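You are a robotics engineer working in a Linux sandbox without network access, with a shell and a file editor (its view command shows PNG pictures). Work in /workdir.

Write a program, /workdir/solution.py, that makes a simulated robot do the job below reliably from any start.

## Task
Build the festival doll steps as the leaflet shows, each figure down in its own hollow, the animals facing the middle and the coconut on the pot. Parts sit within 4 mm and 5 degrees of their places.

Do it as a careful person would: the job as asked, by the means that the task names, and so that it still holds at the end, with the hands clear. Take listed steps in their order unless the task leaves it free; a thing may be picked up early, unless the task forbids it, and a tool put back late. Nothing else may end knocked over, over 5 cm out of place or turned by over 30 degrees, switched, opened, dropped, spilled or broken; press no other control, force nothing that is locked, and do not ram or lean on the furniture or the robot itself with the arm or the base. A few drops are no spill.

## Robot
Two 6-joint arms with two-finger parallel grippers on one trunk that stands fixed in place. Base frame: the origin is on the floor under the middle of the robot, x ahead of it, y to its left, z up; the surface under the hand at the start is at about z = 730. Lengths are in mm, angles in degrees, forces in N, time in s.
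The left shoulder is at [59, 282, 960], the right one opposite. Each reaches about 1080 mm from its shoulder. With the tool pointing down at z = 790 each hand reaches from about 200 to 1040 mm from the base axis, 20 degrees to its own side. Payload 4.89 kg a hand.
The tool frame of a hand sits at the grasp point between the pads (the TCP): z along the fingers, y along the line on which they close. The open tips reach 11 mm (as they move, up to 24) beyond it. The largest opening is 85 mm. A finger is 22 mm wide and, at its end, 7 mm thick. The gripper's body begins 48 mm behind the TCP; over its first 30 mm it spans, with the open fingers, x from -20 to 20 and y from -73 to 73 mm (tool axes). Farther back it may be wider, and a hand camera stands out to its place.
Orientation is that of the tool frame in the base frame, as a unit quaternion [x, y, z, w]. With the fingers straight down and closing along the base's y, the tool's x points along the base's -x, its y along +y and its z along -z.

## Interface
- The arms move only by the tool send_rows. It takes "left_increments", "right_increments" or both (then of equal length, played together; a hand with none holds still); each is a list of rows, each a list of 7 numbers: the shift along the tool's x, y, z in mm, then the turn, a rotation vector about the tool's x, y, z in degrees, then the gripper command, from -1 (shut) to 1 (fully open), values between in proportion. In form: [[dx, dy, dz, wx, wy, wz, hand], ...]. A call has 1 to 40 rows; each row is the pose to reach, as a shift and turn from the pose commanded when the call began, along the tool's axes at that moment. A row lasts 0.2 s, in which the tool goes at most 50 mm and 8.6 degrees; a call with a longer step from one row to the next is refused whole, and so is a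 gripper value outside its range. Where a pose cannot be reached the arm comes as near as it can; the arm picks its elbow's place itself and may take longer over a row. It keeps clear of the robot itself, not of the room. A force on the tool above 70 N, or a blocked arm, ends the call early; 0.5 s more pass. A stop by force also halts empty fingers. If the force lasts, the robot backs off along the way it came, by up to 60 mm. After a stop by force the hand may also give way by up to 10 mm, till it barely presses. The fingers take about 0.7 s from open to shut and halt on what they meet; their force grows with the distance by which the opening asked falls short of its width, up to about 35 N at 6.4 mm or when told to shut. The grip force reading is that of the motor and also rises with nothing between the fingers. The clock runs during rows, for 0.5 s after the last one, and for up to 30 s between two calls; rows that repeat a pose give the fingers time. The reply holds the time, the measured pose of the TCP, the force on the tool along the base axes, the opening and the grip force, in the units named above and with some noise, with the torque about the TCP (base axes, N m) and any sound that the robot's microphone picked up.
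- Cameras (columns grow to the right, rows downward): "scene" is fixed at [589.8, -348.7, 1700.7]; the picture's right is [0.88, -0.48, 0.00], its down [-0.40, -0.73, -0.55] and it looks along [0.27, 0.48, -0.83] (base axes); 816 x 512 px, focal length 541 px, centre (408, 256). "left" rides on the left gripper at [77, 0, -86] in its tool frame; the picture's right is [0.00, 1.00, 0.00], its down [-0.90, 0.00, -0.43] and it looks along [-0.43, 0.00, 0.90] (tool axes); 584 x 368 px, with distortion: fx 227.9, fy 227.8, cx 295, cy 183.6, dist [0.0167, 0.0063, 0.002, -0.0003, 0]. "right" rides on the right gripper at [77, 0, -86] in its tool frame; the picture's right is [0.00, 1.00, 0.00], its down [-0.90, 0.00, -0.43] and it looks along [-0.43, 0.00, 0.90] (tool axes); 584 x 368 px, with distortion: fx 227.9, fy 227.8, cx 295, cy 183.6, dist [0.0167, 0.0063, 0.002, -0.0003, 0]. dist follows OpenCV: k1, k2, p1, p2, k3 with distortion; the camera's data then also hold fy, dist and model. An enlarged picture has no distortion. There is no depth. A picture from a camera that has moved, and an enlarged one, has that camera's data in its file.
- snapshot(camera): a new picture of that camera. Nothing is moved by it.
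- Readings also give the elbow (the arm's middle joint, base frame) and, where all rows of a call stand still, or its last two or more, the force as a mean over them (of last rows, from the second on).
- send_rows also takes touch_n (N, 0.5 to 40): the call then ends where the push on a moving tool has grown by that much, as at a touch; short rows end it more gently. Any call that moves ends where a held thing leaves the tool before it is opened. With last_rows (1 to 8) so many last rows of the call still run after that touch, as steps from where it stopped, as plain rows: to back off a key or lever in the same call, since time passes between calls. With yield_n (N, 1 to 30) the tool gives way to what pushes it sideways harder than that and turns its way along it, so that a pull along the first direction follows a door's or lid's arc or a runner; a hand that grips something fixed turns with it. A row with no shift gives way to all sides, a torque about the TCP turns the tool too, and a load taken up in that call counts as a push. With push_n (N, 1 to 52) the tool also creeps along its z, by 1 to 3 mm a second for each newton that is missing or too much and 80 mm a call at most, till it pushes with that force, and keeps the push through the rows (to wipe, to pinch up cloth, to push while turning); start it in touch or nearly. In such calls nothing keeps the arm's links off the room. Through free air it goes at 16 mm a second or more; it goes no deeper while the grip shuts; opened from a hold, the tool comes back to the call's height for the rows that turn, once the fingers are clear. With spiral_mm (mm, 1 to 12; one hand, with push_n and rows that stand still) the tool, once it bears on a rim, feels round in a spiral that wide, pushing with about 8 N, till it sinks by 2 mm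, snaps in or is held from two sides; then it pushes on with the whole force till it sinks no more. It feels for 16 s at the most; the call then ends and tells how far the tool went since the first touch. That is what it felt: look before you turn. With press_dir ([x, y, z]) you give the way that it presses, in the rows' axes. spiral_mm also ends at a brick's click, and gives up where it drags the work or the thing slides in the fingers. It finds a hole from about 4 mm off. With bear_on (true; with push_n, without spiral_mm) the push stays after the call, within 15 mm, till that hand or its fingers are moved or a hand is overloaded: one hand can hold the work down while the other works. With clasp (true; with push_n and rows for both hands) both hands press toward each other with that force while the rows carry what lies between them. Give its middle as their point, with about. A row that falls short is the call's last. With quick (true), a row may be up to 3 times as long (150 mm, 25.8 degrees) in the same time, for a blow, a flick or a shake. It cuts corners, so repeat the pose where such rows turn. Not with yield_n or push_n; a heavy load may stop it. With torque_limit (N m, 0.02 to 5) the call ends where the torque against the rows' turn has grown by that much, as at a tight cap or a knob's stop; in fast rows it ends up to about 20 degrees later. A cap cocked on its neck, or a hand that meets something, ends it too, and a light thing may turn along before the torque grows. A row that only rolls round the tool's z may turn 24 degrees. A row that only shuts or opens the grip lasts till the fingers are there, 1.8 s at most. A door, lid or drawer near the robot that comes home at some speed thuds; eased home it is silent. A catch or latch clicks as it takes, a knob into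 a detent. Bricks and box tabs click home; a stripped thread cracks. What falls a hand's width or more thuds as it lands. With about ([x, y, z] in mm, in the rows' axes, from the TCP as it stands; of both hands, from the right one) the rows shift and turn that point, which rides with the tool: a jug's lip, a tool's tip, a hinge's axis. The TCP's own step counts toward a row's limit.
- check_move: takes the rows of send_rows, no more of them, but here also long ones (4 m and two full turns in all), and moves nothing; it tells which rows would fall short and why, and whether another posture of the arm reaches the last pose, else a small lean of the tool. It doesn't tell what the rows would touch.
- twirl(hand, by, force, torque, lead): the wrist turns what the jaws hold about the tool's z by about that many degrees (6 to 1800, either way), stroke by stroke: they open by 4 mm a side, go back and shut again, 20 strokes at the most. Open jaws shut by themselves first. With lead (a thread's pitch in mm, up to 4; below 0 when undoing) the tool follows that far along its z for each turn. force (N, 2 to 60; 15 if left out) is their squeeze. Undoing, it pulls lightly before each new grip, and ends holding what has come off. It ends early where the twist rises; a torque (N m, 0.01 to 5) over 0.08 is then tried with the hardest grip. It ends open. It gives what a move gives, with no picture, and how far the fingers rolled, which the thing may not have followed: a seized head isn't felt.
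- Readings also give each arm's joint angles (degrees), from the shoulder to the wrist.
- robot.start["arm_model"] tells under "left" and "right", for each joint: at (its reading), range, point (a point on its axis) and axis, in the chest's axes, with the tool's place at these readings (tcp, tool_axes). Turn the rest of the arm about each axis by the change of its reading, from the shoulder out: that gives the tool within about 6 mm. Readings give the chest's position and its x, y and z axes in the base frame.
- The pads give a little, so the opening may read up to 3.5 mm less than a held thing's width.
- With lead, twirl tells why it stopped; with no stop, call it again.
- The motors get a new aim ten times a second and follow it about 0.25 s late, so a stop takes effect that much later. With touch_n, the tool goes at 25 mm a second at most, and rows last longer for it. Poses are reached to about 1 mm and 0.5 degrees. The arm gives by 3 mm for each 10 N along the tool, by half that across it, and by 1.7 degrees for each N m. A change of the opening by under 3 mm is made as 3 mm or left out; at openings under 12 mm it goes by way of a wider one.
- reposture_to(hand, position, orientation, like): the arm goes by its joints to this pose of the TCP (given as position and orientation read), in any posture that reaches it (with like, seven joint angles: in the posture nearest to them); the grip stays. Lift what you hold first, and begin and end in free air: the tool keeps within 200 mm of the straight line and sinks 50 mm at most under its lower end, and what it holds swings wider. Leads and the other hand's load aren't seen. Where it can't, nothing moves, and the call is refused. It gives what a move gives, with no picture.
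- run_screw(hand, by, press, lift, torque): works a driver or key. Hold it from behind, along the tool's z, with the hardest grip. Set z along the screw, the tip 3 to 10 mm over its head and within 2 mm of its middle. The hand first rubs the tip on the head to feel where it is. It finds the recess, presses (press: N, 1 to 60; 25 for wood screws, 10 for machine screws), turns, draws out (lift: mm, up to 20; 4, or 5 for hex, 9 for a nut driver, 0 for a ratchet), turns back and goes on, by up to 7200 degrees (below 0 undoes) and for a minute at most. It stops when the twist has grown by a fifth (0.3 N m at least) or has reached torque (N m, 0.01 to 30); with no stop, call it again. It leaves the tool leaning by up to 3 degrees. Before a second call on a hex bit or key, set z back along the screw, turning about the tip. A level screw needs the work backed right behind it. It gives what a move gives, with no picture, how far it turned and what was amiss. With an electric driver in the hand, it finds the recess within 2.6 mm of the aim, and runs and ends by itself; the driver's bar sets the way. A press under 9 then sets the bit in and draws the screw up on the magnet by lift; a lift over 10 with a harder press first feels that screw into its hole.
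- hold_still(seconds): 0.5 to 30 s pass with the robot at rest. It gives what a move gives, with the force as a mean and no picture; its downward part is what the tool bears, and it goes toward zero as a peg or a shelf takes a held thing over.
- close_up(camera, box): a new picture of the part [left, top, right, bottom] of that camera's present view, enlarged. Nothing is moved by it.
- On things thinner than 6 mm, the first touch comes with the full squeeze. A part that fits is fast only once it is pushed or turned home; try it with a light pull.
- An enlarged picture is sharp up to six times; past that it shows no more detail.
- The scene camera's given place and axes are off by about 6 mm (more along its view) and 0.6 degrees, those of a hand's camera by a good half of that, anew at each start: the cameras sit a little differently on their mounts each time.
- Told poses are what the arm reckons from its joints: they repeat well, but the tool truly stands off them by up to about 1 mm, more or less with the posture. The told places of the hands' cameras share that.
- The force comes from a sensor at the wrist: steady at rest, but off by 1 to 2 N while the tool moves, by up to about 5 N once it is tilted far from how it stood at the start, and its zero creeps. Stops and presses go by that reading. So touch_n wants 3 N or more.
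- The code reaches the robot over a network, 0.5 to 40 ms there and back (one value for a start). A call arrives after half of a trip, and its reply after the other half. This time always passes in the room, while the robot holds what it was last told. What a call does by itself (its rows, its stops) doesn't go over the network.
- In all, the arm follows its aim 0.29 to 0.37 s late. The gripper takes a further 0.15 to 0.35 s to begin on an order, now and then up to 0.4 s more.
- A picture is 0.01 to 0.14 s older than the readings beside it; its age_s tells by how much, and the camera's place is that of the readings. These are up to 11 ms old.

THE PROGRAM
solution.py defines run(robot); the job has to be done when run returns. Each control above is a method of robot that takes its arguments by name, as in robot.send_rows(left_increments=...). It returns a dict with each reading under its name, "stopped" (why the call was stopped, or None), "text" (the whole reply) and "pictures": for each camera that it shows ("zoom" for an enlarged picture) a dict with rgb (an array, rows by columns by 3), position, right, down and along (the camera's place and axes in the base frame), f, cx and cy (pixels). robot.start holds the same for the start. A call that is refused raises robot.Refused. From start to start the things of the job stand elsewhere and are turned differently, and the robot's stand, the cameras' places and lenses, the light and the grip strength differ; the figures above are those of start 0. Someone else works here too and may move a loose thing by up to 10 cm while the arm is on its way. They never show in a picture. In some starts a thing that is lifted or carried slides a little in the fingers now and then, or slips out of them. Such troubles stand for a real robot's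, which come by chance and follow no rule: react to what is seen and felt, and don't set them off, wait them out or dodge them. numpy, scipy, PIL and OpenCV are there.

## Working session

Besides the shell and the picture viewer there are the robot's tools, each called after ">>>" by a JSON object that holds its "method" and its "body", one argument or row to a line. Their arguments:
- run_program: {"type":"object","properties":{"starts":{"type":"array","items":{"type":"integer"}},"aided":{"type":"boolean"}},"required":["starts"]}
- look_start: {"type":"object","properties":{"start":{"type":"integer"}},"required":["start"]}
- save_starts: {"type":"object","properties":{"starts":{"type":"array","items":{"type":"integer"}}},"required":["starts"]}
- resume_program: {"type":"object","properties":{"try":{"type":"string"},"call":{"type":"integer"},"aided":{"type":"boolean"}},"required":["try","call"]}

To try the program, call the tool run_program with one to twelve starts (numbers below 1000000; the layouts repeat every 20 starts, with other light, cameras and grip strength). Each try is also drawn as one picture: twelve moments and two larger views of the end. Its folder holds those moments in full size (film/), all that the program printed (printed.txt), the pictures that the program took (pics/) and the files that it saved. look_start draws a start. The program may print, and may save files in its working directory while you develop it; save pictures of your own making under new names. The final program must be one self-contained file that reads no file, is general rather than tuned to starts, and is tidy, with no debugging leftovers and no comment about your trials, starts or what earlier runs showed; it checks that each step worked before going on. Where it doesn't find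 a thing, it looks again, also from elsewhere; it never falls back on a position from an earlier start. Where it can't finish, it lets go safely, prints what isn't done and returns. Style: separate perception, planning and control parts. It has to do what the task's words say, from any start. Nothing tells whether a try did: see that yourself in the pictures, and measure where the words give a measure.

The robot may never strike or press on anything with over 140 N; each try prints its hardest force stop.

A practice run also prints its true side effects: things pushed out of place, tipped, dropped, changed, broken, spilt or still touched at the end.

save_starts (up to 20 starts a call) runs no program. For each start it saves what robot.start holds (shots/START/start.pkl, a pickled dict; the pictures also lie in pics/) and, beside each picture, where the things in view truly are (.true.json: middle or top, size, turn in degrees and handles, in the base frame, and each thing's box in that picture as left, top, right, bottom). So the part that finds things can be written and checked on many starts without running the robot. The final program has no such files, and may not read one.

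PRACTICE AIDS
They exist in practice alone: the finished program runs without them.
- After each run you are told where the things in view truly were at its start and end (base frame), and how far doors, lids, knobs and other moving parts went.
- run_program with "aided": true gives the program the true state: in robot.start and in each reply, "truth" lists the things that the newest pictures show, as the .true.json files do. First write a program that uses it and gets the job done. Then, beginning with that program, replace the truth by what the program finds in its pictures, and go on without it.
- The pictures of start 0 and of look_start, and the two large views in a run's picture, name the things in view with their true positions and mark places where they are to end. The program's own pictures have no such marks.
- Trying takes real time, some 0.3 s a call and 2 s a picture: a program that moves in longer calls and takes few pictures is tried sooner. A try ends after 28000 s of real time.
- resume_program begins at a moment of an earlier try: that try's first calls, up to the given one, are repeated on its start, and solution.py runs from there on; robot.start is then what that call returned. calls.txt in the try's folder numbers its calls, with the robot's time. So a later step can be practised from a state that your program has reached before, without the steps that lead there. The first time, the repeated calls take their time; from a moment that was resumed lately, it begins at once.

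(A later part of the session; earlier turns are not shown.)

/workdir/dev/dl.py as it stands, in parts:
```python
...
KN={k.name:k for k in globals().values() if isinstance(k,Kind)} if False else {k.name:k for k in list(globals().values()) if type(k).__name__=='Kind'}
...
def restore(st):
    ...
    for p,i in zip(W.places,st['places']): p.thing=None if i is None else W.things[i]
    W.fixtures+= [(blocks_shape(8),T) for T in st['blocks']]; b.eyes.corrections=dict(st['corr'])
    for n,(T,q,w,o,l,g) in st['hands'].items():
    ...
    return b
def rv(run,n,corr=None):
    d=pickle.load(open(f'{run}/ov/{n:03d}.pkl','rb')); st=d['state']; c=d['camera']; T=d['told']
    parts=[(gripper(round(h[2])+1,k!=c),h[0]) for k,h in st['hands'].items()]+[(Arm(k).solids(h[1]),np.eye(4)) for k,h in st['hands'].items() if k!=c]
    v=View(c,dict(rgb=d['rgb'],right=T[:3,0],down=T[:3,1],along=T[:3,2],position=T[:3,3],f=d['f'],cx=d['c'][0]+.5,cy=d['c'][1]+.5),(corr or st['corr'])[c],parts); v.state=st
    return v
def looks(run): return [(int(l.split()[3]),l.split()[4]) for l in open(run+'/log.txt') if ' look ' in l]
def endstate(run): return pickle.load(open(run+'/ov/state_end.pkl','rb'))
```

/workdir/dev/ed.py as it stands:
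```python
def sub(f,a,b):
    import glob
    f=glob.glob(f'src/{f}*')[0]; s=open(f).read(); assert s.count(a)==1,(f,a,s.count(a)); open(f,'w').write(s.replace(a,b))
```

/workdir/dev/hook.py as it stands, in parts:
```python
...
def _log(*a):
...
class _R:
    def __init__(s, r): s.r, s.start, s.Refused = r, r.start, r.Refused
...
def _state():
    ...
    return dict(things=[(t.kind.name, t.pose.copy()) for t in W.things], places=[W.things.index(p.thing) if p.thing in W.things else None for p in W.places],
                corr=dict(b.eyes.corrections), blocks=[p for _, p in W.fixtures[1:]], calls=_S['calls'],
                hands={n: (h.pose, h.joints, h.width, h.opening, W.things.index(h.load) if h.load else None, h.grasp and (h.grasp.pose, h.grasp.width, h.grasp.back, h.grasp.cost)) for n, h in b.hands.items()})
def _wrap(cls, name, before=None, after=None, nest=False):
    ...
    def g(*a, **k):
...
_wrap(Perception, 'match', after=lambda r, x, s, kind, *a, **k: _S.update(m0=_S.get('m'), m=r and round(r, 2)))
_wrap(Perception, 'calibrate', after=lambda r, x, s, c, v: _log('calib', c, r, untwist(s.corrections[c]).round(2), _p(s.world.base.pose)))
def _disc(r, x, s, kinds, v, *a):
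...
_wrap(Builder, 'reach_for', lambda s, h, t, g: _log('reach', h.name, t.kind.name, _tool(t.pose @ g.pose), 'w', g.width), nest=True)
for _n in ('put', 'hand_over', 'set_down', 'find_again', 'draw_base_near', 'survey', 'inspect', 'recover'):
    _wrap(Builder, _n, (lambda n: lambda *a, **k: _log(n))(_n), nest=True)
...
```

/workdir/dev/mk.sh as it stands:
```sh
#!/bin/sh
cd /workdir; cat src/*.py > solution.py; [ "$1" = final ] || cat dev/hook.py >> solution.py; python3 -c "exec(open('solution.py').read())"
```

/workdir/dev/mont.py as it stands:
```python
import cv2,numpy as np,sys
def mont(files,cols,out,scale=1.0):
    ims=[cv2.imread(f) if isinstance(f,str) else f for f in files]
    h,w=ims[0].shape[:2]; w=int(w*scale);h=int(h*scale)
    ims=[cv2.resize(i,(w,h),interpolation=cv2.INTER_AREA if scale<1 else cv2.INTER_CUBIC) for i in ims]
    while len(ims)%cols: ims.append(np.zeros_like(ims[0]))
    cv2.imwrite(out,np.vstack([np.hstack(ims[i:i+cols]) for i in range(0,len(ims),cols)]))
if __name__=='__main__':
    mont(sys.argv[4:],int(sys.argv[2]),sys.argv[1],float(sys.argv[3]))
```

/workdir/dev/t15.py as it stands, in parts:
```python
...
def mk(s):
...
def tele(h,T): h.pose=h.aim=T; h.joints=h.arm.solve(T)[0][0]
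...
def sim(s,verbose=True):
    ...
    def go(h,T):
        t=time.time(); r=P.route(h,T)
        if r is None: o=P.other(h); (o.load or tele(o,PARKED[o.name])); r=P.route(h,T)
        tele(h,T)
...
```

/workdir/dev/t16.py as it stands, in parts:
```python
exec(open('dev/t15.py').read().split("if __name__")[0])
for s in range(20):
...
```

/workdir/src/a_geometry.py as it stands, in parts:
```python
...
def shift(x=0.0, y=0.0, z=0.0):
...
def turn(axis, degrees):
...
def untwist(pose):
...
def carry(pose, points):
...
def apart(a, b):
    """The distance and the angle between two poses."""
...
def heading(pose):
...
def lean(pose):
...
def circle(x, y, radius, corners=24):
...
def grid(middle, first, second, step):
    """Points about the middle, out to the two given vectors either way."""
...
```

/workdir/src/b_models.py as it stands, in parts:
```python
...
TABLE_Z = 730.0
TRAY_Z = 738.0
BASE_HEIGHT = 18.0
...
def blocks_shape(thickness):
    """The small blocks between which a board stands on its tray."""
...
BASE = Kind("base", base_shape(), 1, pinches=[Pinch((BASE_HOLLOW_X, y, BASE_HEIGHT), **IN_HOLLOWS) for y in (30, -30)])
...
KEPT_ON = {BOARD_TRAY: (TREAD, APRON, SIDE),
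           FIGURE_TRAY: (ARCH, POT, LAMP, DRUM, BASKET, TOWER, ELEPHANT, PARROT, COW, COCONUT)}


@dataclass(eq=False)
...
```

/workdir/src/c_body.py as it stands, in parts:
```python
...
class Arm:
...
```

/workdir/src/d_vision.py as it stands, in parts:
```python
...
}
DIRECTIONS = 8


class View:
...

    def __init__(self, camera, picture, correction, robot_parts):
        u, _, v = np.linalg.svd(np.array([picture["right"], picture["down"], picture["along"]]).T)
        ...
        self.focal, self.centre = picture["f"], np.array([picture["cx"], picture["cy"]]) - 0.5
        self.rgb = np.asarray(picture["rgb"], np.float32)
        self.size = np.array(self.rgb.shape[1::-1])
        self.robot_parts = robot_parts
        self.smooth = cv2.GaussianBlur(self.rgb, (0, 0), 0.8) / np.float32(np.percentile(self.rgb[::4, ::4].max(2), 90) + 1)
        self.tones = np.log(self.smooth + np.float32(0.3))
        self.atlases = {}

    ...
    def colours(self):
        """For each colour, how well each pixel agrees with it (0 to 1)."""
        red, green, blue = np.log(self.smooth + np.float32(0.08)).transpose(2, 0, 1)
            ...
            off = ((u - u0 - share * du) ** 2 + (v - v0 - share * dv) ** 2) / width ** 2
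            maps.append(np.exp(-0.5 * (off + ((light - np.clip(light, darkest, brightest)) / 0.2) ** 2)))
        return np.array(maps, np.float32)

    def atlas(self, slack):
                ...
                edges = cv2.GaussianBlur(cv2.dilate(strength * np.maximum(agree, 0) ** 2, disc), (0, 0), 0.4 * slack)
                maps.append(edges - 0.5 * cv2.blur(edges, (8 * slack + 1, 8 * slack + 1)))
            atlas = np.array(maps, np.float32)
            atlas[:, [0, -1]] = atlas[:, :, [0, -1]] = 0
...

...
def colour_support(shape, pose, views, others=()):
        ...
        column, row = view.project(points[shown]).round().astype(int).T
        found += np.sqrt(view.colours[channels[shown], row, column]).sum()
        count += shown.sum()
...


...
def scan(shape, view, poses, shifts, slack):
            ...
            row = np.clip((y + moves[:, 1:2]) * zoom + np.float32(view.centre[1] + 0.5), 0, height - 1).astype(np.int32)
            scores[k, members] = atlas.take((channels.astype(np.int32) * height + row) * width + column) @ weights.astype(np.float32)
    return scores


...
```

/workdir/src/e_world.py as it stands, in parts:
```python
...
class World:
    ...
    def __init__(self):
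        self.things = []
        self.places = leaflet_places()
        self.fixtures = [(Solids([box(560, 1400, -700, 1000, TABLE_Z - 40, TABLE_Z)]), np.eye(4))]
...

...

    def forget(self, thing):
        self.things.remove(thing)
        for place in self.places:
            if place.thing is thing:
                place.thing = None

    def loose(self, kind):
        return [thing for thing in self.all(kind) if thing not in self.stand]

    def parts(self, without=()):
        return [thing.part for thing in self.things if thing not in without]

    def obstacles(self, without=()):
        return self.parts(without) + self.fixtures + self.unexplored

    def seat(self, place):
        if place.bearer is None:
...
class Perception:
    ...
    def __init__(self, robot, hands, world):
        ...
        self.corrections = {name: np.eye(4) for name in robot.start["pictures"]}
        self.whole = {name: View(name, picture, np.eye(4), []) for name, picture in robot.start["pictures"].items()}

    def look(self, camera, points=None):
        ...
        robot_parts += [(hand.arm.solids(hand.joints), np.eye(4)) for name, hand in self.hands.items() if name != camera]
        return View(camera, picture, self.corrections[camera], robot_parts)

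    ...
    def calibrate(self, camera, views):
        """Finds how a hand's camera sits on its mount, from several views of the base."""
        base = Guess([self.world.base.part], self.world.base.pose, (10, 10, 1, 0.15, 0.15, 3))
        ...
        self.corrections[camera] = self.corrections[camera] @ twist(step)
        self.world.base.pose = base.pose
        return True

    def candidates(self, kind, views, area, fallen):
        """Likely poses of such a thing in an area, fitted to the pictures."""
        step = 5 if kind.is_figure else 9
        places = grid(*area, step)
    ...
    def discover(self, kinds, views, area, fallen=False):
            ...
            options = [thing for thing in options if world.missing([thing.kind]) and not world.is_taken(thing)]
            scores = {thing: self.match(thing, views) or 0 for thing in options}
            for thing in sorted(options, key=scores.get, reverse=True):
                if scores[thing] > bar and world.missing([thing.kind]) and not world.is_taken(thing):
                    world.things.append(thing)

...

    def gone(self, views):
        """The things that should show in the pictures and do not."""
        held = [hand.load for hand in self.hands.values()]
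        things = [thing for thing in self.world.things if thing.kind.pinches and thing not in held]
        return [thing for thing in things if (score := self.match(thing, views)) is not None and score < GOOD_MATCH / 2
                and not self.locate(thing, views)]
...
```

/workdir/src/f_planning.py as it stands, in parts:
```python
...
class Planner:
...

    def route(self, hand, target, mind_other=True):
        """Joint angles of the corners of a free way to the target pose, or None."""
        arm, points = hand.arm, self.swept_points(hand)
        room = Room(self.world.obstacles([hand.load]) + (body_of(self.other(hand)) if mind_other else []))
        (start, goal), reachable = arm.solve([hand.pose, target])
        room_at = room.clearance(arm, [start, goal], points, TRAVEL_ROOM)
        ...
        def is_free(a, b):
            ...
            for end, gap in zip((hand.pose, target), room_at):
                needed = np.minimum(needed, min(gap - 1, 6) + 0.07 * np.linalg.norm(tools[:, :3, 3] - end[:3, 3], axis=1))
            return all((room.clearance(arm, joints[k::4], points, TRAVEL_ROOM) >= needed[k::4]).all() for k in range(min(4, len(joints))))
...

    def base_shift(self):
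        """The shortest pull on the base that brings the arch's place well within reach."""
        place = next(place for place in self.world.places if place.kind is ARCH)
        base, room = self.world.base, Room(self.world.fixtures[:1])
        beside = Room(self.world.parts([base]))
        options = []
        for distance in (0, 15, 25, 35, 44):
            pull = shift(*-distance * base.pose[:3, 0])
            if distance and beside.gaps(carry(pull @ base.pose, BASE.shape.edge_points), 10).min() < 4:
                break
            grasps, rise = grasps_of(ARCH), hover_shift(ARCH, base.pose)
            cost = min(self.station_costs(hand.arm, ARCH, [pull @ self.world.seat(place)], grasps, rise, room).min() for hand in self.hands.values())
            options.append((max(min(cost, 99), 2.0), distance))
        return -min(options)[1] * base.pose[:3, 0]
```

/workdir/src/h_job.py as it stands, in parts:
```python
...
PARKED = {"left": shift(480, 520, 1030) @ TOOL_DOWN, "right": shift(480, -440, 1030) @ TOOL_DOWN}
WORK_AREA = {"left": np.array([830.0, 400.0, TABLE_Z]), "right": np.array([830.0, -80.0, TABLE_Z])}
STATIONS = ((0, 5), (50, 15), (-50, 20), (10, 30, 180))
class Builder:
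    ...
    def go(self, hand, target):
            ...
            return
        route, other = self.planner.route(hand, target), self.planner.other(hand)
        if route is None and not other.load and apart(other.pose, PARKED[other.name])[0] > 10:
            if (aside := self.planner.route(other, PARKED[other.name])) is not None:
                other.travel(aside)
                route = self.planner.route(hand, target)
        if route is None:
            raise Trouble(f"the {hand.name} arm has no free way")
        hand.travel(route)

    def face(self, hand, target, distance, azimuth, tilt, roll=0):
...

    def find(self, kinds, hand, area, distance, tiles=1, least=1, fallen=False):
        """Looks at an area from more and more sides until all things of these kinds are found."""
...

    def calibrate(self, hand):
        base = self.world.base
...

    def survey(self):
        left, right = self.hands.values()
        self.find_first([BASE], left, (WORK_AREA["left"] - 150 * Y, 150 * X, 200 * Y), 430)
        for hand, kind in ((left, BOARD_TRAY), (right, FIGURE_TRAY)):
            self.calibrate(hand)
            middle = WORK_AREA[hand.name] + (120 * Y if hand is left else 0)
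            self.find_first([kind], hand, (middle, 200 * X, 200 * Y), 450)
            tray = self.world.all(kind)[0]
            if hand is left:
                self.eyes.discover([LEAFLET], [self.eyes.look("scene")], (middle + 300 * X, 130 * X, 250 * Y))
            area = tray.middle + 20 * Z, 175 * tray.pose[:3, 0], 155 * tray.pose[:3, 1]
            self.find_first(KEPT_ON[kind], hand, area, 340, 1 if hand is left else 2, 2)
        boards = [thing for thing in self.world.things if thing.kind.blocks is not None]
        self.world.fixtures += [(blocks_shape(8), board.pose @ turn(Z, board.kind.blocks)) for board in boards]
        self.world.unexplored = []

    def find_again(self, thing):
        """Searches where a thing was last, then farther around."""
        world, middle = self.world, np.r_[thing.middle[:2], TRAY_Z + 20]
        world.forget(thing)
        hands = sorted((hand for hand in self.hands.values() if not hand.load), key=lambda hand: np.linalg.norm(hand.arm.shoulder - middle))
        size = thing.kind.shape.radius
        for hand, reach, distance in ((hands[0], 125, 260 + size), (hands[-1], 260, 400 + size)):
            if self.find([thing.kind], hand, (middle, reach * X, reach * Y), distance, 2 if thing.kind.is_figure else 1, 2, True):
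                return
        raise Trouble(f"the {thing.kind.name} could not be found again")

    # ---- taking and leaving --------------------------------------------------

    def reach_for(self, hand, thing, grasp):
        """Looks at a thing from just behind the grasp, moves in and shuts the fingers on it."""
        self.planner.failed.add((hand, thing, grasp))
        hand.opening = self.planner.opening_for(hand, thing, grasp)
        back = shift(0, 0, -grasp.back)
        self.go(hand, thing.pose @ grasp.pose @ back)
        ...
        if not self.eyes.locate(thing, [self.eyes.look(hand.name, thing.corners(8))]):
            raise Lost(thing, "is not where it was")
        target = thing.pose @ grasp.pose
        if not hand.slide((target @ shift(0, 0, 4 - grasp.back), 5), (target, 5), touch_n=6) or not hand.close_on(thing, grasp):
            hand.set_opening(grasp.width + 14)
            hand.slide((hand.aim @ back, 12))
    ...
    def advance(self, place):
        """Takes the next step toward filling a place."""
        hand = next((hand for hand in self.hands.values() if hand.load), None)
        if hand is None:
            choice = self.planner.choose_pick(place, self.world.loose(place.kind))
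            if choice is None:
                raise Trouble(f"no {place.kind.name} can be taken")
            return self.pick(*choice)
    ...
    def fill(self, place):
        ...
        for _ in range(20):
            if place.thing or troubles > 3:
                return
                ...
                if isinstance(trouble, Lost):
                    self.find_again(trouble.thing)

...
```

```bash
cd /workdir; python3 dev/mont.py view/a.png 3 1 runs/013_start17/ov/0{06,14,15,18,19,22}.jpg
```

```text
(no output)
```

View /workdir/view/a.png

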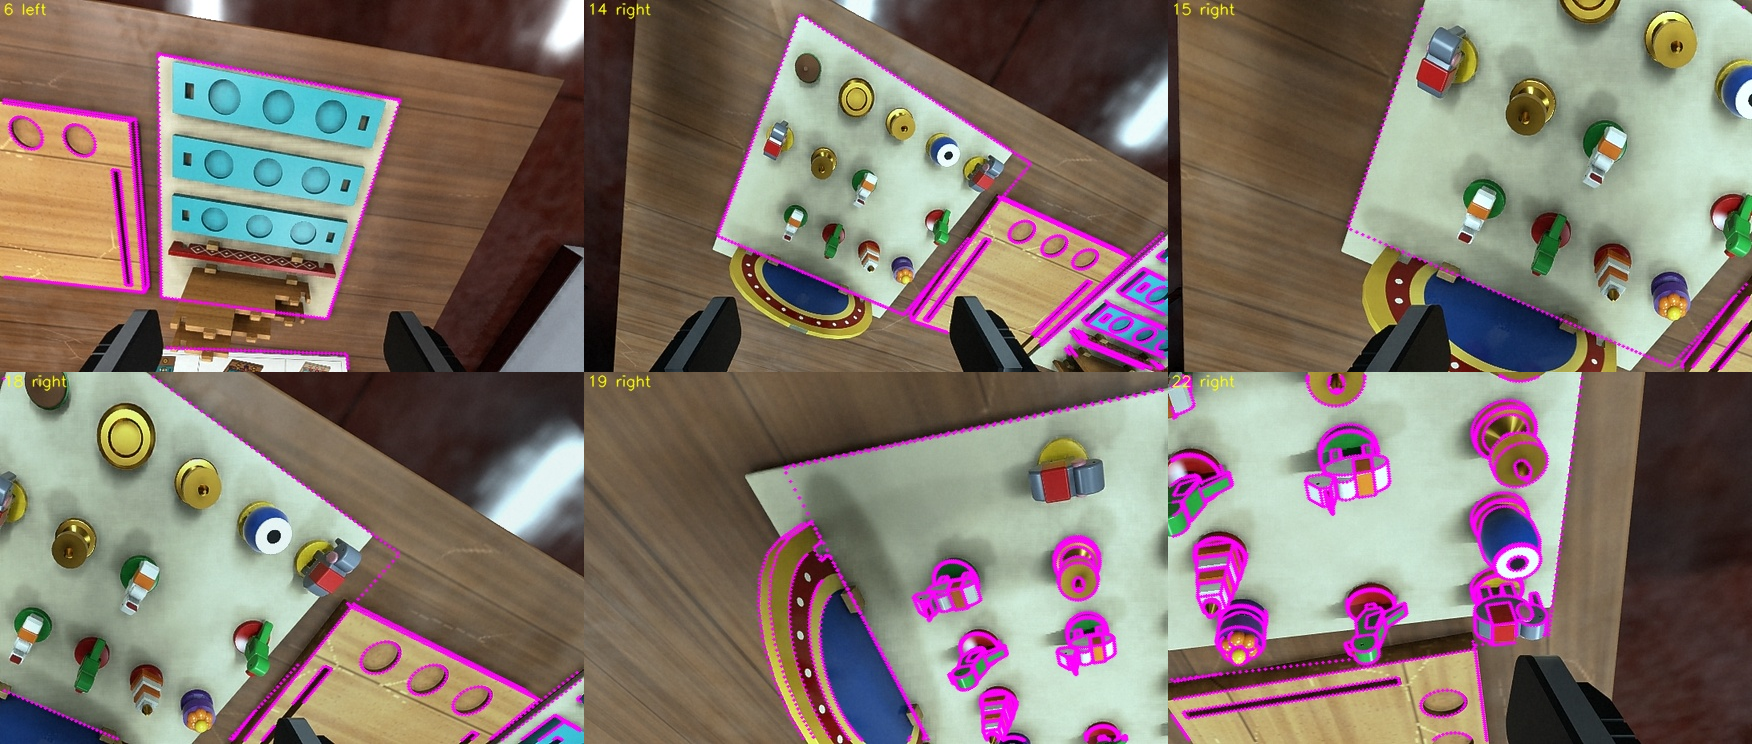

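```bash
cd /workdir; cat > dev/t20.py <<'E'
exec(open('dev/dl.py').read())
def chroma(v,shape,pose,others):
    top=shape.face_normals[:,2]>0.9; P=carry(pose,shape.face_points[top]); P=P[v.shows(P,others)]
    if len(P)<50: return None
    c=np.log(v.read(v.smooth,v.project(P)[None])[0]+0.08); return np.median(c[:,0]-c[:,1]),np.median(c[:,2]-c[:,1]),np.median(c.mean(1))
for r in sorted(glob.glob('runs/013*'))+sorted(glob.glob('runs/011*')):
    L=looks(r); out=[]
    for n,c in L:
        if n not in (2,4,8,9,10,12,15,19): continue
        v=rv(r,n); st=rv(r,L[min(len(L)-1,20)][0]).state; th=[(KN[a],T) for a,T in st['things']]
        for k,T in th:
            if k in(BASE,BOARD_TRAY,FIGURE_TRAY) and (k is BASE)==(n in(2,4,10,12)):
                x=chroma(v,k.shape,T,[(kk.shape,TT) for kk,TT in th if kk is not k])
                if x and (k is BASE or (k is BOARD_TRAY)==(c=='left')): out.append(f'{c[0]}{k.name[0]}{x[0]:+.2f}{x[1]:+.2f}')
    print(r[5:],' '.join(out))
E
python3 dev/t20.py
cat > dev/t21.py <<'E'
exec(open('dev/dl.py').read())
b=restore(endstate('runs/013_start0')); W,P=b.world,b.planner; pl=W.places[2]; th=W.loose(ARCH)[0]; G=grasps_of(ARCH)
for h in b.hands.values():
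    c=P.take_costs(h,th,G); s=P.seat_costs(h,pl,G,[th]).min(0); print(h.name,np.isfinite(c).sum(),np.sort(c)[:5],np.isfinite(s).sum(),np.sort(s)[:5],(c+s).min())
    for k in np.argsort(c)[:6]:
        T=th.pose@G[k].pose; print('  ',T[:3,3],T[:3,2],h.arm.solve(T)[0], c[k])
on=P.onward_costs(pl,th); h=b.hands['right']; c=P.take_costs(h,th,G)
for k in np.argsort(c)[:6]: print(P.choose_regrasp(h,th,G[k],on))
b=restore(endstate('runs/013_start13')); W,P=b.world,b.planner; h=b.hands['left']; th=h.load; pl=W.places[2]
print(h.joints,h.pose[:3,3]); rg=P.choose_regrasp(h,th,h.grasp,P.onward_costs(pl,th)); print(rg[0]); print(h.arm.solve(rg[0]@h.grasp.pose))
room=Room(W.obstacles([th])); pts=P.swept_points(h)
print(room.clearance(h.arm,h.arm.solve([h.pose,rg[0]@h.grasp.pose])[0],pts,18))
for d in (10,20,40,60,90): q,ok=h.arm.solve(shift(0,0,d)@h.pose); print(d,q,ok,room.clearance(h.arm,q,pts,18))
for a in (3,6,10,15): q=h.arm.solve(h.pose)[0]+a*np.array([0,-1,0,-1,0,0]); print(a,h.arm.tool(q)[0][:3,3],room.clearance(h.arm,q,pts,18))
print(Room(body_of(b.hands['right'])).clearance(h.arm,h.arm.solve([h.pose,rg[0]@h.grasp.pose])[0],pts,50), b.hands['right'].pose[:3,3])
E
python3 dev/t21.py
```

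```text
013_start0 lb+0.24-0.39 lb+0.25-0.42 lt+0.01-0.18 lt+0.02-0.18 rb+0.30-0.43 rb+0.29-0.42 rt+0.06-0.20 rt+0.06-0.20
013_start13 lb+0.28-0.46 lb+0.31-0.51 lt+0.10-0.28 lt+0.11-0.28 rb+0.31-0.48 rb+0.29-0.47 rt+0.09-0.27 rt+0.08-0.26
013_start17 lb+0.22-0.34 lb+0.23-0.39 lt+0.02-0.15 lt+0.02-0.15 rb+0.12-0.33 rb+0.11-0.32 rt-0.08-0.12 rt-0.09-0.11
013_start2 lb+0.30-0.40 lb+0.31-0.43 lt+0.08-0.20 lt+0.08-0.20 rb+0.37-0.46 rb+0.36-0.44 rt+0.15-0.24 rt+0.14-0.24
013_start5 lb+0.24-0.38 lb+0.27-0.43 lt+0.05-0.19 lt+0.05-0.19 rb+0.29-0.43 rb+0.27-0.41 rt+0.07-0.21 rt+0.06-0.21
013_start9 lb+0.30-0.45 lb+0.31-0.50 lt+0.09-0.25 lt+0.09-0.26 rb+0.28-0.46 rb+0.26-0.43 rt+0.06-0.23 rt+0.05-0.23
011_start0 lb+0.23-0.38 lb+0.25-0.42 lt-0.04-0.14 lt-0.12-0.11 rb+0.30-0.43 rb+0.29-0.42 rt+0.06-0.20
011_start2 lb+0.28-0.39 lb+0.31-0.43 st+0.04-0.18 lt+0.07-0.19 lb+0.30-0.44 rb+0.37-0.47 rt+0.15-0.24 lt+0.11-0.22
011_start5 lb+0.21-0.37 lb+0.24-0.42 st+0.09-0.21 lt+0.01-0.13 lb+0.21-0.43 rb+0.25-0.44 rt+0.06-0.20 rt+0.07-0.20
011_start9 lb+0.28-0.43 lb+0.31-0.49 lt+0.02-0.22 st+0.10-0.26 lb+0.32-0.53 rb+0.28-0.46 rt+0.08-0.25 rt+0.07-0.25
left 0 [inf inf inf inf inf] 212 [0. 0. 0. 0. 0.] inf
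   [974.73  28.26 797.84] [ 0.01 -0.   -1.  ] [[ 15.46  84.9    0.    85.46  90.06 113.15]] inf
   [974.73  28.26 797.84] [ 0.01 -0.   -1.  ] [[ 15.46  84.9    0.    85.46  90.06 -66.85]] inf
   [974.65  28.27 806.84] [ 0.01 -0.   -1.  ] [[ 15.46  84.32   0.    84.88  90.06 113.16]] inf
   [974.65  28.27 806.84] [ 0.01 -0.   -1.  ] [[ 15.46  84.32   0.    84.88  90.06 -66.84]] inf
   [974.97  26.51 797.69] [-0.01  0.17 -0.99] [[ 17.76  84.79   0.    81.01  99.1  115.8 ]] inf
   [974.5   30.   797.68] [ 0.03 -0.17 -0.98] [[ 13.07  85.45   0.    89.58  80.69 -68.95]] inf
right 0 [inf inf inf inf inf] 0 [inf inf inf inf inf] inf
   [974.73  28.26 797.84] [ 0.01 -0.   -1.  ] [[ 18.61  85.03   0.    85.52  90.26 -79.09]] inf
   [974.73  28.26 797.84] [ 0.01 -0.   -1.  ] [[ 18.61  85.03   0.    85.52  90.26 100.91]] inf
   [974.65  28.27 806.84] [ 0.01 -0.   -1.  ] [[ 18.61  84.47   0.    84.96  90.26 -79.08]] inf
   [974.65  28.27 806.84] [ 0.01 -0.   -1.  ] [[ 18.61  84.47   0.    84.96  90.26 100.92]] inf
   [974.97  26.51 797.69] [-0.01  0.17 -0.99] [[ 16.14  85.36   0.    87.34  80.35 -81.44]] inf
   [974.5   30.   797.68] [ 0.03 -0.17 -0.98] [[ 21.03  85.1    0.    83.25 100.01 103.54]] inf
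None
None
None
None
None
None
[  5.9  82.9  10.4 103.9  40.9 -75.9] [963.2   8.4 853. ]
[[  0.87   0.5    0.   760.  ]
 [ -0.5    0.87   0.   -60.  ]
 [  0.     0.     1.   842.48]
 [  0.     0.     0.     1.  ]]
(array([[   7.56,   62.64,   30.92,   69.18,   44.93, -122.51]]), array([ True]))
[ 6.17 18.  ]
10 [[  5.88  82.11  10.56 103.45  40.93 -75.79]] [ True] [6.92]
20 [[  5.88  81.83   9.68 102.29  40.93 -75.79]] [ True] [7.2]
40 [[  5.88  81.81   6.8   99.39  40.93 -75.79]] [False] [7.15]
60 [[  5.88  83.68   0.    94.46  40.93 -75.79]] [False] [18.]
90 [[  5.88  81.6    0.    92.38  40.93 -75.79]] [False] [18.]
3 [960.53   8.68 895.49] [9.33]
6 [955.65   9.18 937.79] [18.]
10 [945.73  10.2  993.68] [18.]
15 [ 927.92   12.04 1062.33] [18.]
[50. 50.] [ 480.2 -440.  1031.4]
```

```bash
cd /workdir; cat > /tmp/e1.py <<'E'
exec(open('dev/ed.py').read())
sub('d','''    def __init__(self, camera, picture, correction, robot_parts):''','''    def __init__(self, camera, picture, correction, gains, robot_parts):''')
sub('d','''self.rgb = np.asarray(picture["rgb"], np.float32)''','''self.rgb = np.asarray(picture["rgb"], np.uint8)''')
sub('d','''        self.smooth = cv2.GaussianBlur(self.rgb, (0, 0), 0.8) / np.float32(np.percentile(self.rgb[::4, ::4].max(2), 90) + 1)
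''','''        self.smooth = cv2.GaussianBlur(self.rgb * np.asarray(gains, np.float32), (0, 0), 0.8)
        self.smooth /= np.percentile(self.smooth[::4, ::4].max(2), 90) + 1
''')
sub('d','''"""For each colour, how well each pixel agrees with it (0 to 1)."""''','''"""For each colour, how well each pixel agrees with it, in per cent."""''')
sub('d','''            maps.append(np.exp(-0.5 * (off + ((light - np.clip(light, darkest, brightest)) / 0.2) ** 2)))
        return np.array(maps, np.float32)''','''            maps.append(100.5 * np.exp(-0.5 * (off + ((light - np.clip(light, darkest, brightest)) / 0.2) ** 2)))
        return np.array(maps, np.uint8)''')
sub('d','''maps.append(edges - 0.5 * cv2.blur(edges, (8 * slack + 1, 8 * slack + 1)))
            atlas = np.array(maps, np.float32)''','''maps.append(100 * edges - 50 * cv2.blur(edges, (8 * slack + 1, 8 * slack + 1)))
            atlas = np.array([layer.astype(np.int8) for layer in maps])''')
sub('d','''found += np.sqrt(view.colours[channels[shown], row, column]).sum()''','''found += np.sqrt(view.colours[channels[shown], row, column] / 100).sum()''')
sub('d','''@ weights.astype(np.float32)
''','''@ weights.astype(np.float32) / 100
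''')
sub('e','''        self.whole = {name: View(name, picture, np.eye(4), []) for name, picture in robot.start["pictures"].items()}''',
'''        self.gains = {name: np.ones(3) for name in robot.start["pictures"]}
        self.whole = {name: View(name, picture, np.eye(4), np.ones(3), []) for name, picture in robot.start["pictures"].items()}''')
sub('e','''self.corrections[camera], robot_parts)''','''self.corrections[camera], self.gains[camera], robot_parts)''')
sub('e','''"""Finds how a hand's camera sits on its mount, from several views of the base."""''','''"""Finds how a hand's camera sits on its mount and tints its pictures, from several views of the base."""''')
sub('e','''        self.world.base.pose = base.pose
        return True
''','''        self.world.base.pose = base.pose
        top = carry(base.pose, grid(BASE_HEIGHT * Z, 60 * X, 80 * Y, 10))
        tint = np.median(np.vstack([view.read(view.smooth, view.project(top)[None])[0] for view in views]), axis=0)
        self.gains[camera] = self.gains[camera] * BASE_TINT * tint[1] / tint
        return True
''')
sub('d','''DIRECTIONS = 8
''','''BASE_TINT = np.array([1.37, 1.0, 0.60])
DIRECTIONS = 8
''')
sub('e','''scores = {thing: self.match(thing, views) or 0 for thing in options}''','''scores = {thing: (self.match(thing, views) or 0) * (1 if lean(thing.pose) < 10 else 0.85) for thing in options}''')
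E
python3 /tmp/e1.py
python3 - <<'E'
s=open('dev/dl.py').read()
s=s.replace("(corr or st['corr'])[c],parts); v.state=st","(corr or st['corr'])[c],(gains or st.get('gains') or {}).get(c,np.ones(3)),parts); v.state=st").replace("def rv(run,n,corr=None):","def rv(run,n,corr=None,gains=None):").replace("b.eyes.corrections=dict(st['corr'])","b.eyes.corrections=dict(st['corr']); b.eyes.gains.update(st.get('gains',{}))")
open('dev/dl.py','w').write(s)
s=open('dev/hook.py').read()
s=s.replace("corr=dict(b.eyes.corrections),","corr=dict(b.eyes.corrections), gains=dict(b.eyes.gains),").replace("untwist(s.corrections[c]).round(2),","untwist(s.corrections[c]).round(2), s.gains[c].round(2),")
open('dev/hook.py','w').write(s)
E
cat > dev/t22.py <<'E'
exec(open('dev/dl.py').read())
import resource
for r in sorted(glob.glob('runs/013*')):
    L=looks(r); st=rv(r,18).state; base=st['things'][0][1]; top=carry(base, grid(BASE_HEIGHT * Z, 60 * X, 80 * Y, 10))
    vs=[rv(r,n) for n in (10,11,12,13)]
    tint=np.median(np.vstack([v.read(v.smooth,v.project(top)[None])[0] for v in vs]),axis=0); g={'right':BASE_TINT*tint[1]/tint}
    b=restore(rv(r,14).state); W,E=b.world,b.eyes; t0=time.time(); wide=[rv(r,14,gains=g)]; A=(WORK_AREA['right'],200*X,200*Y)
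    E.discover([FIGURE_TRAY],wide,A); tray=W.all(FIGURE_TRAY)[0]; o=f'{heading(tray.pose):.0f} {E.match(tray,wide):.2f}'
    vs=[rv(r,n,gains=g) for n in range(15,23)]; n0=len(W.things)
    E.discover(KEPT_ON[FIGURE_TRAY],vs,(tray.middle+20*Z,175*tray.pose[:3,0],155*tray.pose[:3,1])); t1=time.time()-t0
    out=sorted(f'{t.kind.name[:3]}{E.match(t,vs):.2f}/{colour_support(*t.part,vs):.2f}' for t in W.things[n0:])
    W.forget(tray); E.discover([FIGURE_TRAY],wide,A); tray=W.all(FIGURE_TRAY)[0]
    print(r[5:],(tint/tint[1]).round(2),o,'->',f'{heading(tray.pose):.0f} {E.match(tray,wide):.2f}',len(out),' '.join(out),f'{t1:.0f}s',resource.getrusage(0).ru_maxrss//1000,flush=True)
E
python3 dev/t22.py
```

```text
013_start0 [1.4 1.  0.6] 8 0.50 -> 8 0.92 14 arc0.64/0.85 bas0.56/0.83 coc0.47/0.81 cow0.52/0.76 cow0.55/0.79 dru0.58/0.81 ele0.35/0.72 ele0.40/0.64 lam0.64/0.86 lam0.65/0.88 par0.57/0.82 par0.57/0.83 pot0.71/0.83 tow0.52/0.76 53s 464
013_start13 [1.4  1.   0.57] 3 0.55 -> 3 0.95 14 arc0.67/0.86 bas0.58/0.78 coc0.46/0.79 cow0.54/0.74 cow0.55/0.75 dru0.60/0.83 ele0.43/0.77 ele0.48/0.66 lam0.65/0.87 lam0.72/0.89 par0.54/0.75 par0.56/0.78 pot0.72/0.82 tow0.53/0.71 39s 469
013_start17 [1.15 1.   0.69] 175 0.52 -> 175 0.92 14 arc0.67/0.87 bas0.58/0.80 coc0.43/0.82 cow0.52/0.73 cow0.54/0.73 dru0.56/0.77 ele0.44/0.75 ele0.47/0.72 lam0.70/0.92 lam0.74/0.92 par0.56/0.79 par0.59/0.81 pot0.79/0.88 tow0.53/0.72 39s 475
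013_start2 [1.52 1.   0.59] -1 0.56 -> -1 0.93 14 arc0.71/0.88 bas0.58/0.78 coc0.48/0.82 cow0.55/0.74 cow0.56/0.75 dru0.59/0.80 ele0.41/0.73 ele0.50/0.67 lam0.68/0.89 lam0.72/0.89 par0.54/0.76 par0.57/0.78 pot0.70/0.81 tow0.54/0.74 32s 487
013_start5 [1.38 1.   0.61] 3 0.50 -> 3 0.94 14 arc0.61/0.87 bas0.51/0.82 coc0.39/0.80 cow0.47/0.75 cow0.47/0.76 dru0.48/0.81 ele0.35/0.76 ele0.42/0.67 lam0.58/0.89 lam0.66/0.91 par0.43/0.72 par0.47/0.79 pot0.65/0.83 tow0.41/0.72 32s 492
013_start9 [1.36 1.   0.6 ] 5 0.53 -> 5 0.92 14 arc0.68/0.87 bas0.56/0.82 coc0.43/0.77 cow0.51/0.74 cow0.53/0.77 dru0.55/0.80 ele0.37/0.73 ele0.43/0.62 lam0.64/0.89 lam0.69/0.88 par0.55/0.80 par0.55/0.81 pot0.68/0.81 tow0.49/0.71 33s 492
```

```bash
cd /workdir; cat > /tmp/e2.py <<'E'
exec(open('dev/ed.py').read())
s=open('src/f_planning.py').read()
i=s.index('    def base_shift(self):')
s=s[:i]+'''    def base_shift(self):
        """The pull on the base, often none, that lets the arch be fetched past the sides and put on them."""
        world, grasps = self.world, grasps_of(ARCH)
        base, arch = world.base, world.all(ARCH)[0]
        left, right, behind = (world.seat(place) for place in world.places[:3])
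        options = []
        for distance in (0, 15, 25, 35, 44):
            pull = shift(*-distance * base.pose[:3, 0])
            if distance and Room(world.parts([base])).gaps(carry(pull @ base.pose, BASE.shape.edge_points), 10).min() < 4:
                break
            room = Room(world.obstacles([base, arch] + world.all(SIDE)) + [(SIDE.shape, pull @ left), (SIDE.shape, pull @ right)])
            cost = sum(min(99, *(self.station_costs(hand.arm, ARCH, [pose], grasps, rise, room).min() for hand in self.hands.values()))
                       for pose, rise in ((arch.pose, LIFT * Z), (pull @ behind, hover_shift(ARCH, base.pose))))
            options.append((cost + (distance > 0) * 2 + distance / 30, distance))
        return -min(options)[1] * base.pose[:3, 0]
'''
open('src/f_planning.py','w').write(s)
sub('f','''    def route(self, hand, target, mind_other=True):
        """Joint angles of the corners of a free way to the target pose, or None."""
        arm, points = hand.arm, self.swept_points(hand)
        room = Room(self.world.obstacles([hand.load]) + (body_of(self.other(hand)) if mind_other else []))
''','''    def route(self, hand, target, widening):
        """Joint angles of the corners of a free way to the target pose, or None.
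        The gap asked for grows by `widening` for each mm away from the ends."""
        arm, points = hand.arm, self.swept_points(hand)
        room = Room(self.world.obstacles([hand.load]) + body_of(self.other(hand)))
''')
sub('f','''min(gap - 1, 6) + 0.07 * np.linalg''','''min(gap - 0.1 / widening, 6) + widening * np.linalg''')
E
python3 /tmp/e2.py
python3 - <<'E'
s=open('dev/t15.py').read()
s=s.replace("r=P.route(h,T)\n        if r is None: o=P.other(h); (o.load or tele(o,PARKED[o.name])); r=P.route(h,T)","r=P.route(h,T,.08)\n        if r is None: o=P.other(h); (o.load or tele(o,PARKED[o.name])); r=P.route(h,T,.08) or P.route(h,T,.04)")
open('dev/t15.py','w').write(s)
E
cat > dev/t23.py <<'E'
exec(open('dev/t15.py').read().split("if __name__")[0])
for s in range(20):
    o=[]
    for dx in (0,3):
        b=mk(s); W,P=b.world,b.planner; a=W.all(ARCH)[0]; a.pose=shift(dx,0,2*dx/3)@a.pose
        t=time.time(); pull=P.base_shift(); W.move_stand(shift(*pull))
        for pl,th in zip(W.places[:2],W.all(SIDE)): th.pose=W.seat(pl); pl.thing=th
        G=grasps_of(ARCH); o.append(f'pull {np.linalg.norm(pull):.0f} take '+' '.join('%.1f'%(P.take_costs(h,a,G)-[g.cost for g in G]).min() for h in b.hands.values())+' seat '+' '.join('%.1f'%P.seat_costs(h,W.places[2],G,[a]).min() for h in b.hands.values()))
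    print(s,W.base.pose[:2,3].round(),a.pose[:2,3].round(),round(heading(a.pose)),' | '.join(o),'%.0fs'%(time.time()-t),flush=True)
E
python3 dev/t23.py
```

```text
0 [804. 232.] [989. -69.] 8 pull 35 take 1.1 inf seat 0.0 inf | pull 35 take 1.8 inf seat 0.0 inf 2s
1 [808. 208.] [964. -83.] 3 pull 0 take inf 4.1 seat 0.5 inf | pull 44 take 3.5 6.7 seat 0.0 1.2 1s
2 [855. 229.] [ 975. -101.] -1 pull 0 take inf 0.5 seat 0.0 inf | pull 0 take inf 0.9 seat 0.0 inf 2s
3 [833. 236.] [953. -93.] -3 pull 25 take inf 0.0 seat 0.1 inf | pull 25 take inf 0.0 seat 0.1 inf 2s
4 [837. 223.] [ 993. -114.] -8 pull 0 take inf 0.0 seat 0.0 inf | pull 0 take inf 0.0 seat 0.0 inf 2s
5 [794. 228.] [953. -71.] 3 pull 0 take 0.2 0.7 seat 0.0 1.2 | pull 0 take 0.2 1.3 seat 0.0 1.2 3s
6 [819. 222.] [976. -72.] 11 pull 0 take 0.3 inf seat 0.0 4.5 | pull 0 take 0.6 inf seat 0.0 4.5 2s
7 [807. 231.] [ 956. -112.] -3 pull 0 take inf 0.0 seat 0.0 0.4 | pull 0 take inf 0.0 seat 0.0 0.4 3s
8 [824. 218.] [962. -93.] -1 pull 25 take inf 0.0 seat 0.0 0.9 | pull 25 take inf 0.0 seat 0.0 0.9 2s
9 [828. 228.] [959. -70.] 5 pull 35 take 0.7 inf seat 0.2 2.5 | pull 35 take 1.3 inf seat 0.2 2.5 1s
10 [827. 222.] [ 972. -119.] -7 pull 25 take inf 0.0 seat 0.9 0.4 | pull 25 take inf 0.0 seat 0.9 0.4 2s
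11 [805. 226.] [971. -84.] 7 pull 0 take 3.0 inf seat 0.0 inf | pull 25 take 0.3 inf seat 0.0 0.5 2s
12 [808. 237.] [966. -86.] 1 pull 0 take 6.8 0.8 seat 0.0 0.4 | pull 0 take inf 1.5 seat 0.0 0.4 2s
13 [818. 225.] [971. -77.] 3 pull 15 take 3.8 inf seat 0.0 0.4 | pull 15 take 4.6 inf seat 0.0 0.4 2s
14 [840. 220.] [949. -78.] -2 pull 0 take inf 0.0 seat 0.1 inf | pull 0 take inf 0.0 seat 0.1 inf 2s
15 [825. 218.] [ 954. -107.] -4 pull 15 take inf 0.0 seat 0.2 0.5 | pull 15 take inf 0.0 seat 0.2 0.5 2s
16 [816. 224.] [993. -68.] 7 pull 0 take 5.4 inf seat 0.0 1.8 | pull 0 take 6.1 inf seat 0.0 1.8 2s
17 [840. 220.] [955. -96.] -5 pull 0 take inf 0.0 seat 0.1 inf | pull 0 take inf 0.0 seat 0.1 inf 2s
18 [832. 209.] [ 961. -109.] -3 pull 0 take inf 0.0 seat 0.0 inf | pull 0 take inf 0.0 seat 0.0 inf 2s
19 [831. 233.] [968. -69.] 1 pull 0 take inf 1.2 seat 0.0 inf | pull 0 take inf 2.0 seat 0.0 inf 2s
```

```bash
cd /workdir; cat > /tmp/e3.py <<'E'
exec(open('dev/ed.py').read())
sub('e','''        self.things = []
        self.places''','''        self.things, self.strays = [], []
        self.places''')
sub('e','''    def forget(self, thing):
        self.things.remove(thing)
        for place in self.places:
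            if place.thing is thing:
                place.thing = None
''','''    def forget(self, thing):
        """Takes a thing off the map; it stays among the strays till one of its kind turns up."""
        self.things.remove(thing)
        self.strays.append(thing)
        for place in self.places:
            if place.thing is thing:
                place.thing = None

    def add(self, thing):
        self.things.append(thing)
        if strays := [stray for stray in self.strays if stray.kind is thing.kind]:
            self.strays.remove(min(strays, key=lambda stray: apart(stray.pose, thing.pose)[0]))
        for place in self.places:
            if place.kind is thing.kind and not place.thing and self.fits(place, thing):
                place.thing = thing
''')
sub('e','''                    world.things.append(thing)''','''                    world.add(thing)''')
sub('e','''    def gone(self, views):
        """The things that should show in the pictures and do not."""
        held = [hand.load for hand in self.hands.values()]
        things = [thing for thing in self.world.things if thing.kind.pinches and thing not in held]
''','''    def gone(self, views, middle, reach):
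        """The parts about a point that should show in the pictures and do not."""
        held = [hand.load for hand in self.hands.values()]
        things = [thing for thing in self.world.all(*PARTS) if thing not in held
                  and np.linalg.norm(thing.middle - middle) < reach + thing.kind.shape.radius]
''')
sub('b','''           FIGURE_TRAY: (ARCH, POT, LAMP, DRUM, BASKET, TOWER, ELEPHANT, PARROT, COW, COCONUT)}
''','''           FIGURE_TRAY: (ARCH, POT, LAMP, DRUM, BASKET, TOWER, ELEPHANT, PARROT, COW, COCONUT)}
PARTS = sum(KEPT_ON.values(), ())
''')
sub('h','''        route, other = self.planner.route(hand, target), self.planner.other(hand)
        if route is None and not other.load and apart(other.pose, PARKED[other.name])[0] > 10:
            if (aside := self.planner.route(other, PARKED[other.name])) is not None:
                other.travel(aside)
                route = self.planner.route(hand, target)
        if route is None:
            raise Trouble(f"the {hand.name} arm has no free way")
        hand.travel(route)
''','''        route, other = self.planner.route(hand, target, 0.08), self.planner.other(hand)
        if route is None and not other.load and apart(other.pose, PARKED[other.name])[0] > 10:
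            if aside := self.planner.route(other, PARKED[other.name], 0.08):
                other.travel(aside)
                route = self.planner.route(hand, target, 0.08)
        route = route or self.planner.route(hand, target, 0.035)
        if route is None:
            raise Trouble(f"the {hand.name} arm has no free way")
        hand.travel(route)
''')
s=open('src/h_job.py').read()
i=s.index('    def find(self, kinds'); j=s.index('    def calibrate(self, hand)')
s=s[:i]+'''    def circle(self, hand, area, distance, tiles, least):
        """Looks at an area from one side after another, and yields the newest pictures."""
        views = []
        for station in STATIONS:
            if self.face(hand, area[0], distance, *station):
                views.append(self.eyes.look_over(hand.name, area, tiles))
                if len(views) >= least:
                    yield sum(views[-2:], [])

    def find(self, kinds, hand, area, distance, tiles=1, least=1):
        """Finds all things of these kinds, and returns the pictures that showed the last of them."""
        for views in self.circle(hand, area, distance, tiles, least):
            self.eyes.discover(kinds, views, area)
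            if not self.world.missing(kinds):
                return views
        raise Trouble("not found: " + ", ".join(kind.name for kind in self.world.missing(kinds)))

'''+s[j:]
i=s.index('    def survey(self)'); j=s.index('    # ---- taking and leaving')
s=s[:i]+'''    def survey(self):
        world, (left, right) = self.world, self.hands.values()
        self.find([BASE], left, (WORK_AREA["left"] - 270 * Y, 150 * X, 200 * Y), 430)
        self.eyes.discover([LEAFLET], [self.eyes.look("scene")], (WORK_AREA["left"] + 300 * X, 130 * X, 250 * Y))
        for hand, kind in ((left, BOARD_TRAY), (right, FIGURE_TRAY)):
            self.calibrate(hand)
            area = WORK_AREA[hand.name], 200 * X, 200 * Y
            overview = self.find([kind], hand, area, 450)
            tray = world.all(kind)[0]
            top = tray.middle + 20 * Z, 175 * tray.pose[:3, 0], 160 * tray.pose[:3, 1]
            self.find(KEPT_ON[kind], hand, top, 340, 1 if hand is left else 2, 2)
            world.things.remove(tray)
            self.eyes.discover([kind], overview, area)
            if world.missing([kind]):
                world.add(tray)
        world.fixtures += [(blocks_shape(8), board.pose @ turn(Z, board.kind.blocks)) for board in world.all(SIDE, APRON, ARCH)]
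        world.unexplored = []

    def find_strays(self):
        """Searches where a lost thing was last, then farther around, and notes what else was disturbed there."""
        world, stray = self.world, self.world.strays[0]
        middle = np.r_[stray.middle[:2], TRAY_Z + 20]
        hands = sorted((hand for hand in self.hands.values() if not hand.load), key=lambda hand: np.linalg.norm(hand.arm.shoulder - middle))
        for hand, reach, distance in ((hands[0], 125, 270), (hands[-1], 260, 400)):
            area = middle, reach * X, reach * Y
            for views in self.circle(hand, area, distance + stray.kind.shape.radius, 2 if stray.kind.is_figure else 1, 2):
                for thing in self.eyes.gone(views, middle, 100):
                    world.forget(thing)
                self.eyes.discover(PARTS, views, area, fallen=True)
                if stray not in world.strays:
                    return
        raise Trouble(f"the {stray.kind.name} could not be found again")

'''+s[j:]
open('src/h_job.py','w').write(s)
sub('h','''WORK_AREA = {"left": np.array([830.0, 400.0, TABLE_Z])''','''WORK_AREA = {"left": np.array([830.0, 520.0, TABLE_Z])''')
sub('h','''            raise Lost(thing, "is not where it was")
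''','''            raise Lost(thing, "is not where it was")
        for neighbour in self.eyes.gone([self.eyes.look(hand.name)], thing.middle, 120):
            raise Lost(neighbour, "is not where it was")
''')
sub('h','''        hand = next((hand for hand in self.hands.values() if hand.load), None)
        if hand is None:
''','''        hand = next((hand for hand in self.hands.values() if hand.load), None)
        if self.world.strays:
            return self.find_strays()
        if hand is None:
''')
sub('h','''                    self.find_again(trouble.thing)''','''                    self.world.forget(trouble.thing)''')
sub('h','troubles > 3','troubles > 5')
E
python3 /tmp/e3.py
sed -i "s/'find_again'/'find_strays'/" dev/hook.py
cat >> dev/hook.py <<'E'
def _gone(r, x, s, views, middle, reach):
    L = [(t, s.match(t, views)) for t in s.world.all(*PARTS) if np.linalg.norm(t.middle - middle) < reach + t.kind.shape.radius]
    _log('gone', [t.kind.name for t in r], ' '.join('%s%s' % (t.kind.name[:3], m and round(m, 2)) for t, m in L if m is not None and m < 0.3))
_wrap(Perception, 'gone', after=_gone)
E
cat > dev/t24.py <<'E'
exec(open('dev/dl.py').read())
for r in ('runs/013_start17','runs/013_start0','runs/013_start13'):
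  for n,c in looks(r):
    if n>22:
        v=rv(r,n); b=restore(v.state); m=b.hands[c].pose[:3,3]; E=b.eyes
        print(n,c,' '.join('%s%.2f'%(t.kind.name[:3],x) for t in b.world.all(*PARTS) if np.linalg.norm(t.middle-m)<150+t.kind.shape.radius and (x:=E.match(t,[v])) is not None and x<.3))
E
python3 dev/t24.py | grep -v -E "(left|right) $"; dev/mk.sh
```

```text
31 left apr0.12
32 left tre0.25 tre0.24 apr0.21
34 left tre0.04 tre0.14 sid0.28 apr0.24
35 left apr0.09
36 left arc0.14 par0.19 tow0.14 bas0.29
38 left arc0.09 par0.28 tow0.16 bas0.26
39 right arc0.25 cow0.27
40 left arc0.10
44 left tre0.08 tre0.11 tre0.14 apr0.17
45 left sid0.20
47 left sid0.26
48 left tre0.20 tre0.06
51 left tre0.09
52 left par0.27
56 left tre0.25
23 left apr0.04
24 left sid0.22
26 left apr0.29
28 left apr0.24
29 left tre0.22 tre0.17 apr0.13 sid0.24
30 left arc0.12 par0.14 bas0.18
32 left arc0.14 par0.13 bas0.19
23 left tre0.27 tre0.27 apr0.12
24 left apr0.25
26 left apr0.29
27 left tre0.29 apr0.10
28 left arc0.24 tow0.29
30 left arc0.21 tow0.27
31 left arc0.25 par0.25 tow0.15
```

```bash
cd /workdir; sed -i "s/'%s%.2f'%(t.kind.name\[:3\],x)/'%s%.2f\/%.2f'%(t.kind.name[:3],x,colour_support(*t.part,[v],b.world.parts([t])))/; s/x<.3/x<.2/" dev/t24.py; python3 dev/t24.py | grep -v -E "(left|right) $"; python3 dev/mont.py view/a.png 3 1 runs/013_start17/ov/0{31,34,44,47,48,51}.jpg
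```

```text
31 left apr0.12/0.52
34 left tre0.04/0.95 tre0.14/0.93
35 left apr0.09/0.54
36 left arc0.14/0.80 par0.19/0.71 tow0.14/0.71
38 left arc0.09/0.81 tow0.16/0.60
40 left arc0.10/0.81
44 left tre0.08/0.87 tre0.11/0.93 tre0.14/0.84 apr0.17/0.72
45 left sid0.20/0.87
48 left tre0.20/0.95 tre0.06/0.60
51 left tre0.09/0.97
23 left apr0.04/0.50
29 left tre0.17/0.88 apr0.13/0.53
30 left arc0.12/0.75 par0.14/0.62 bas0.18/0.61
32 left arc0.14/0.76 par0.13/0.59 bas0.19/0.62
23 left apr0.12/0.52
27 left apr0.10/0.51
31 left tow0.15/0.50
```

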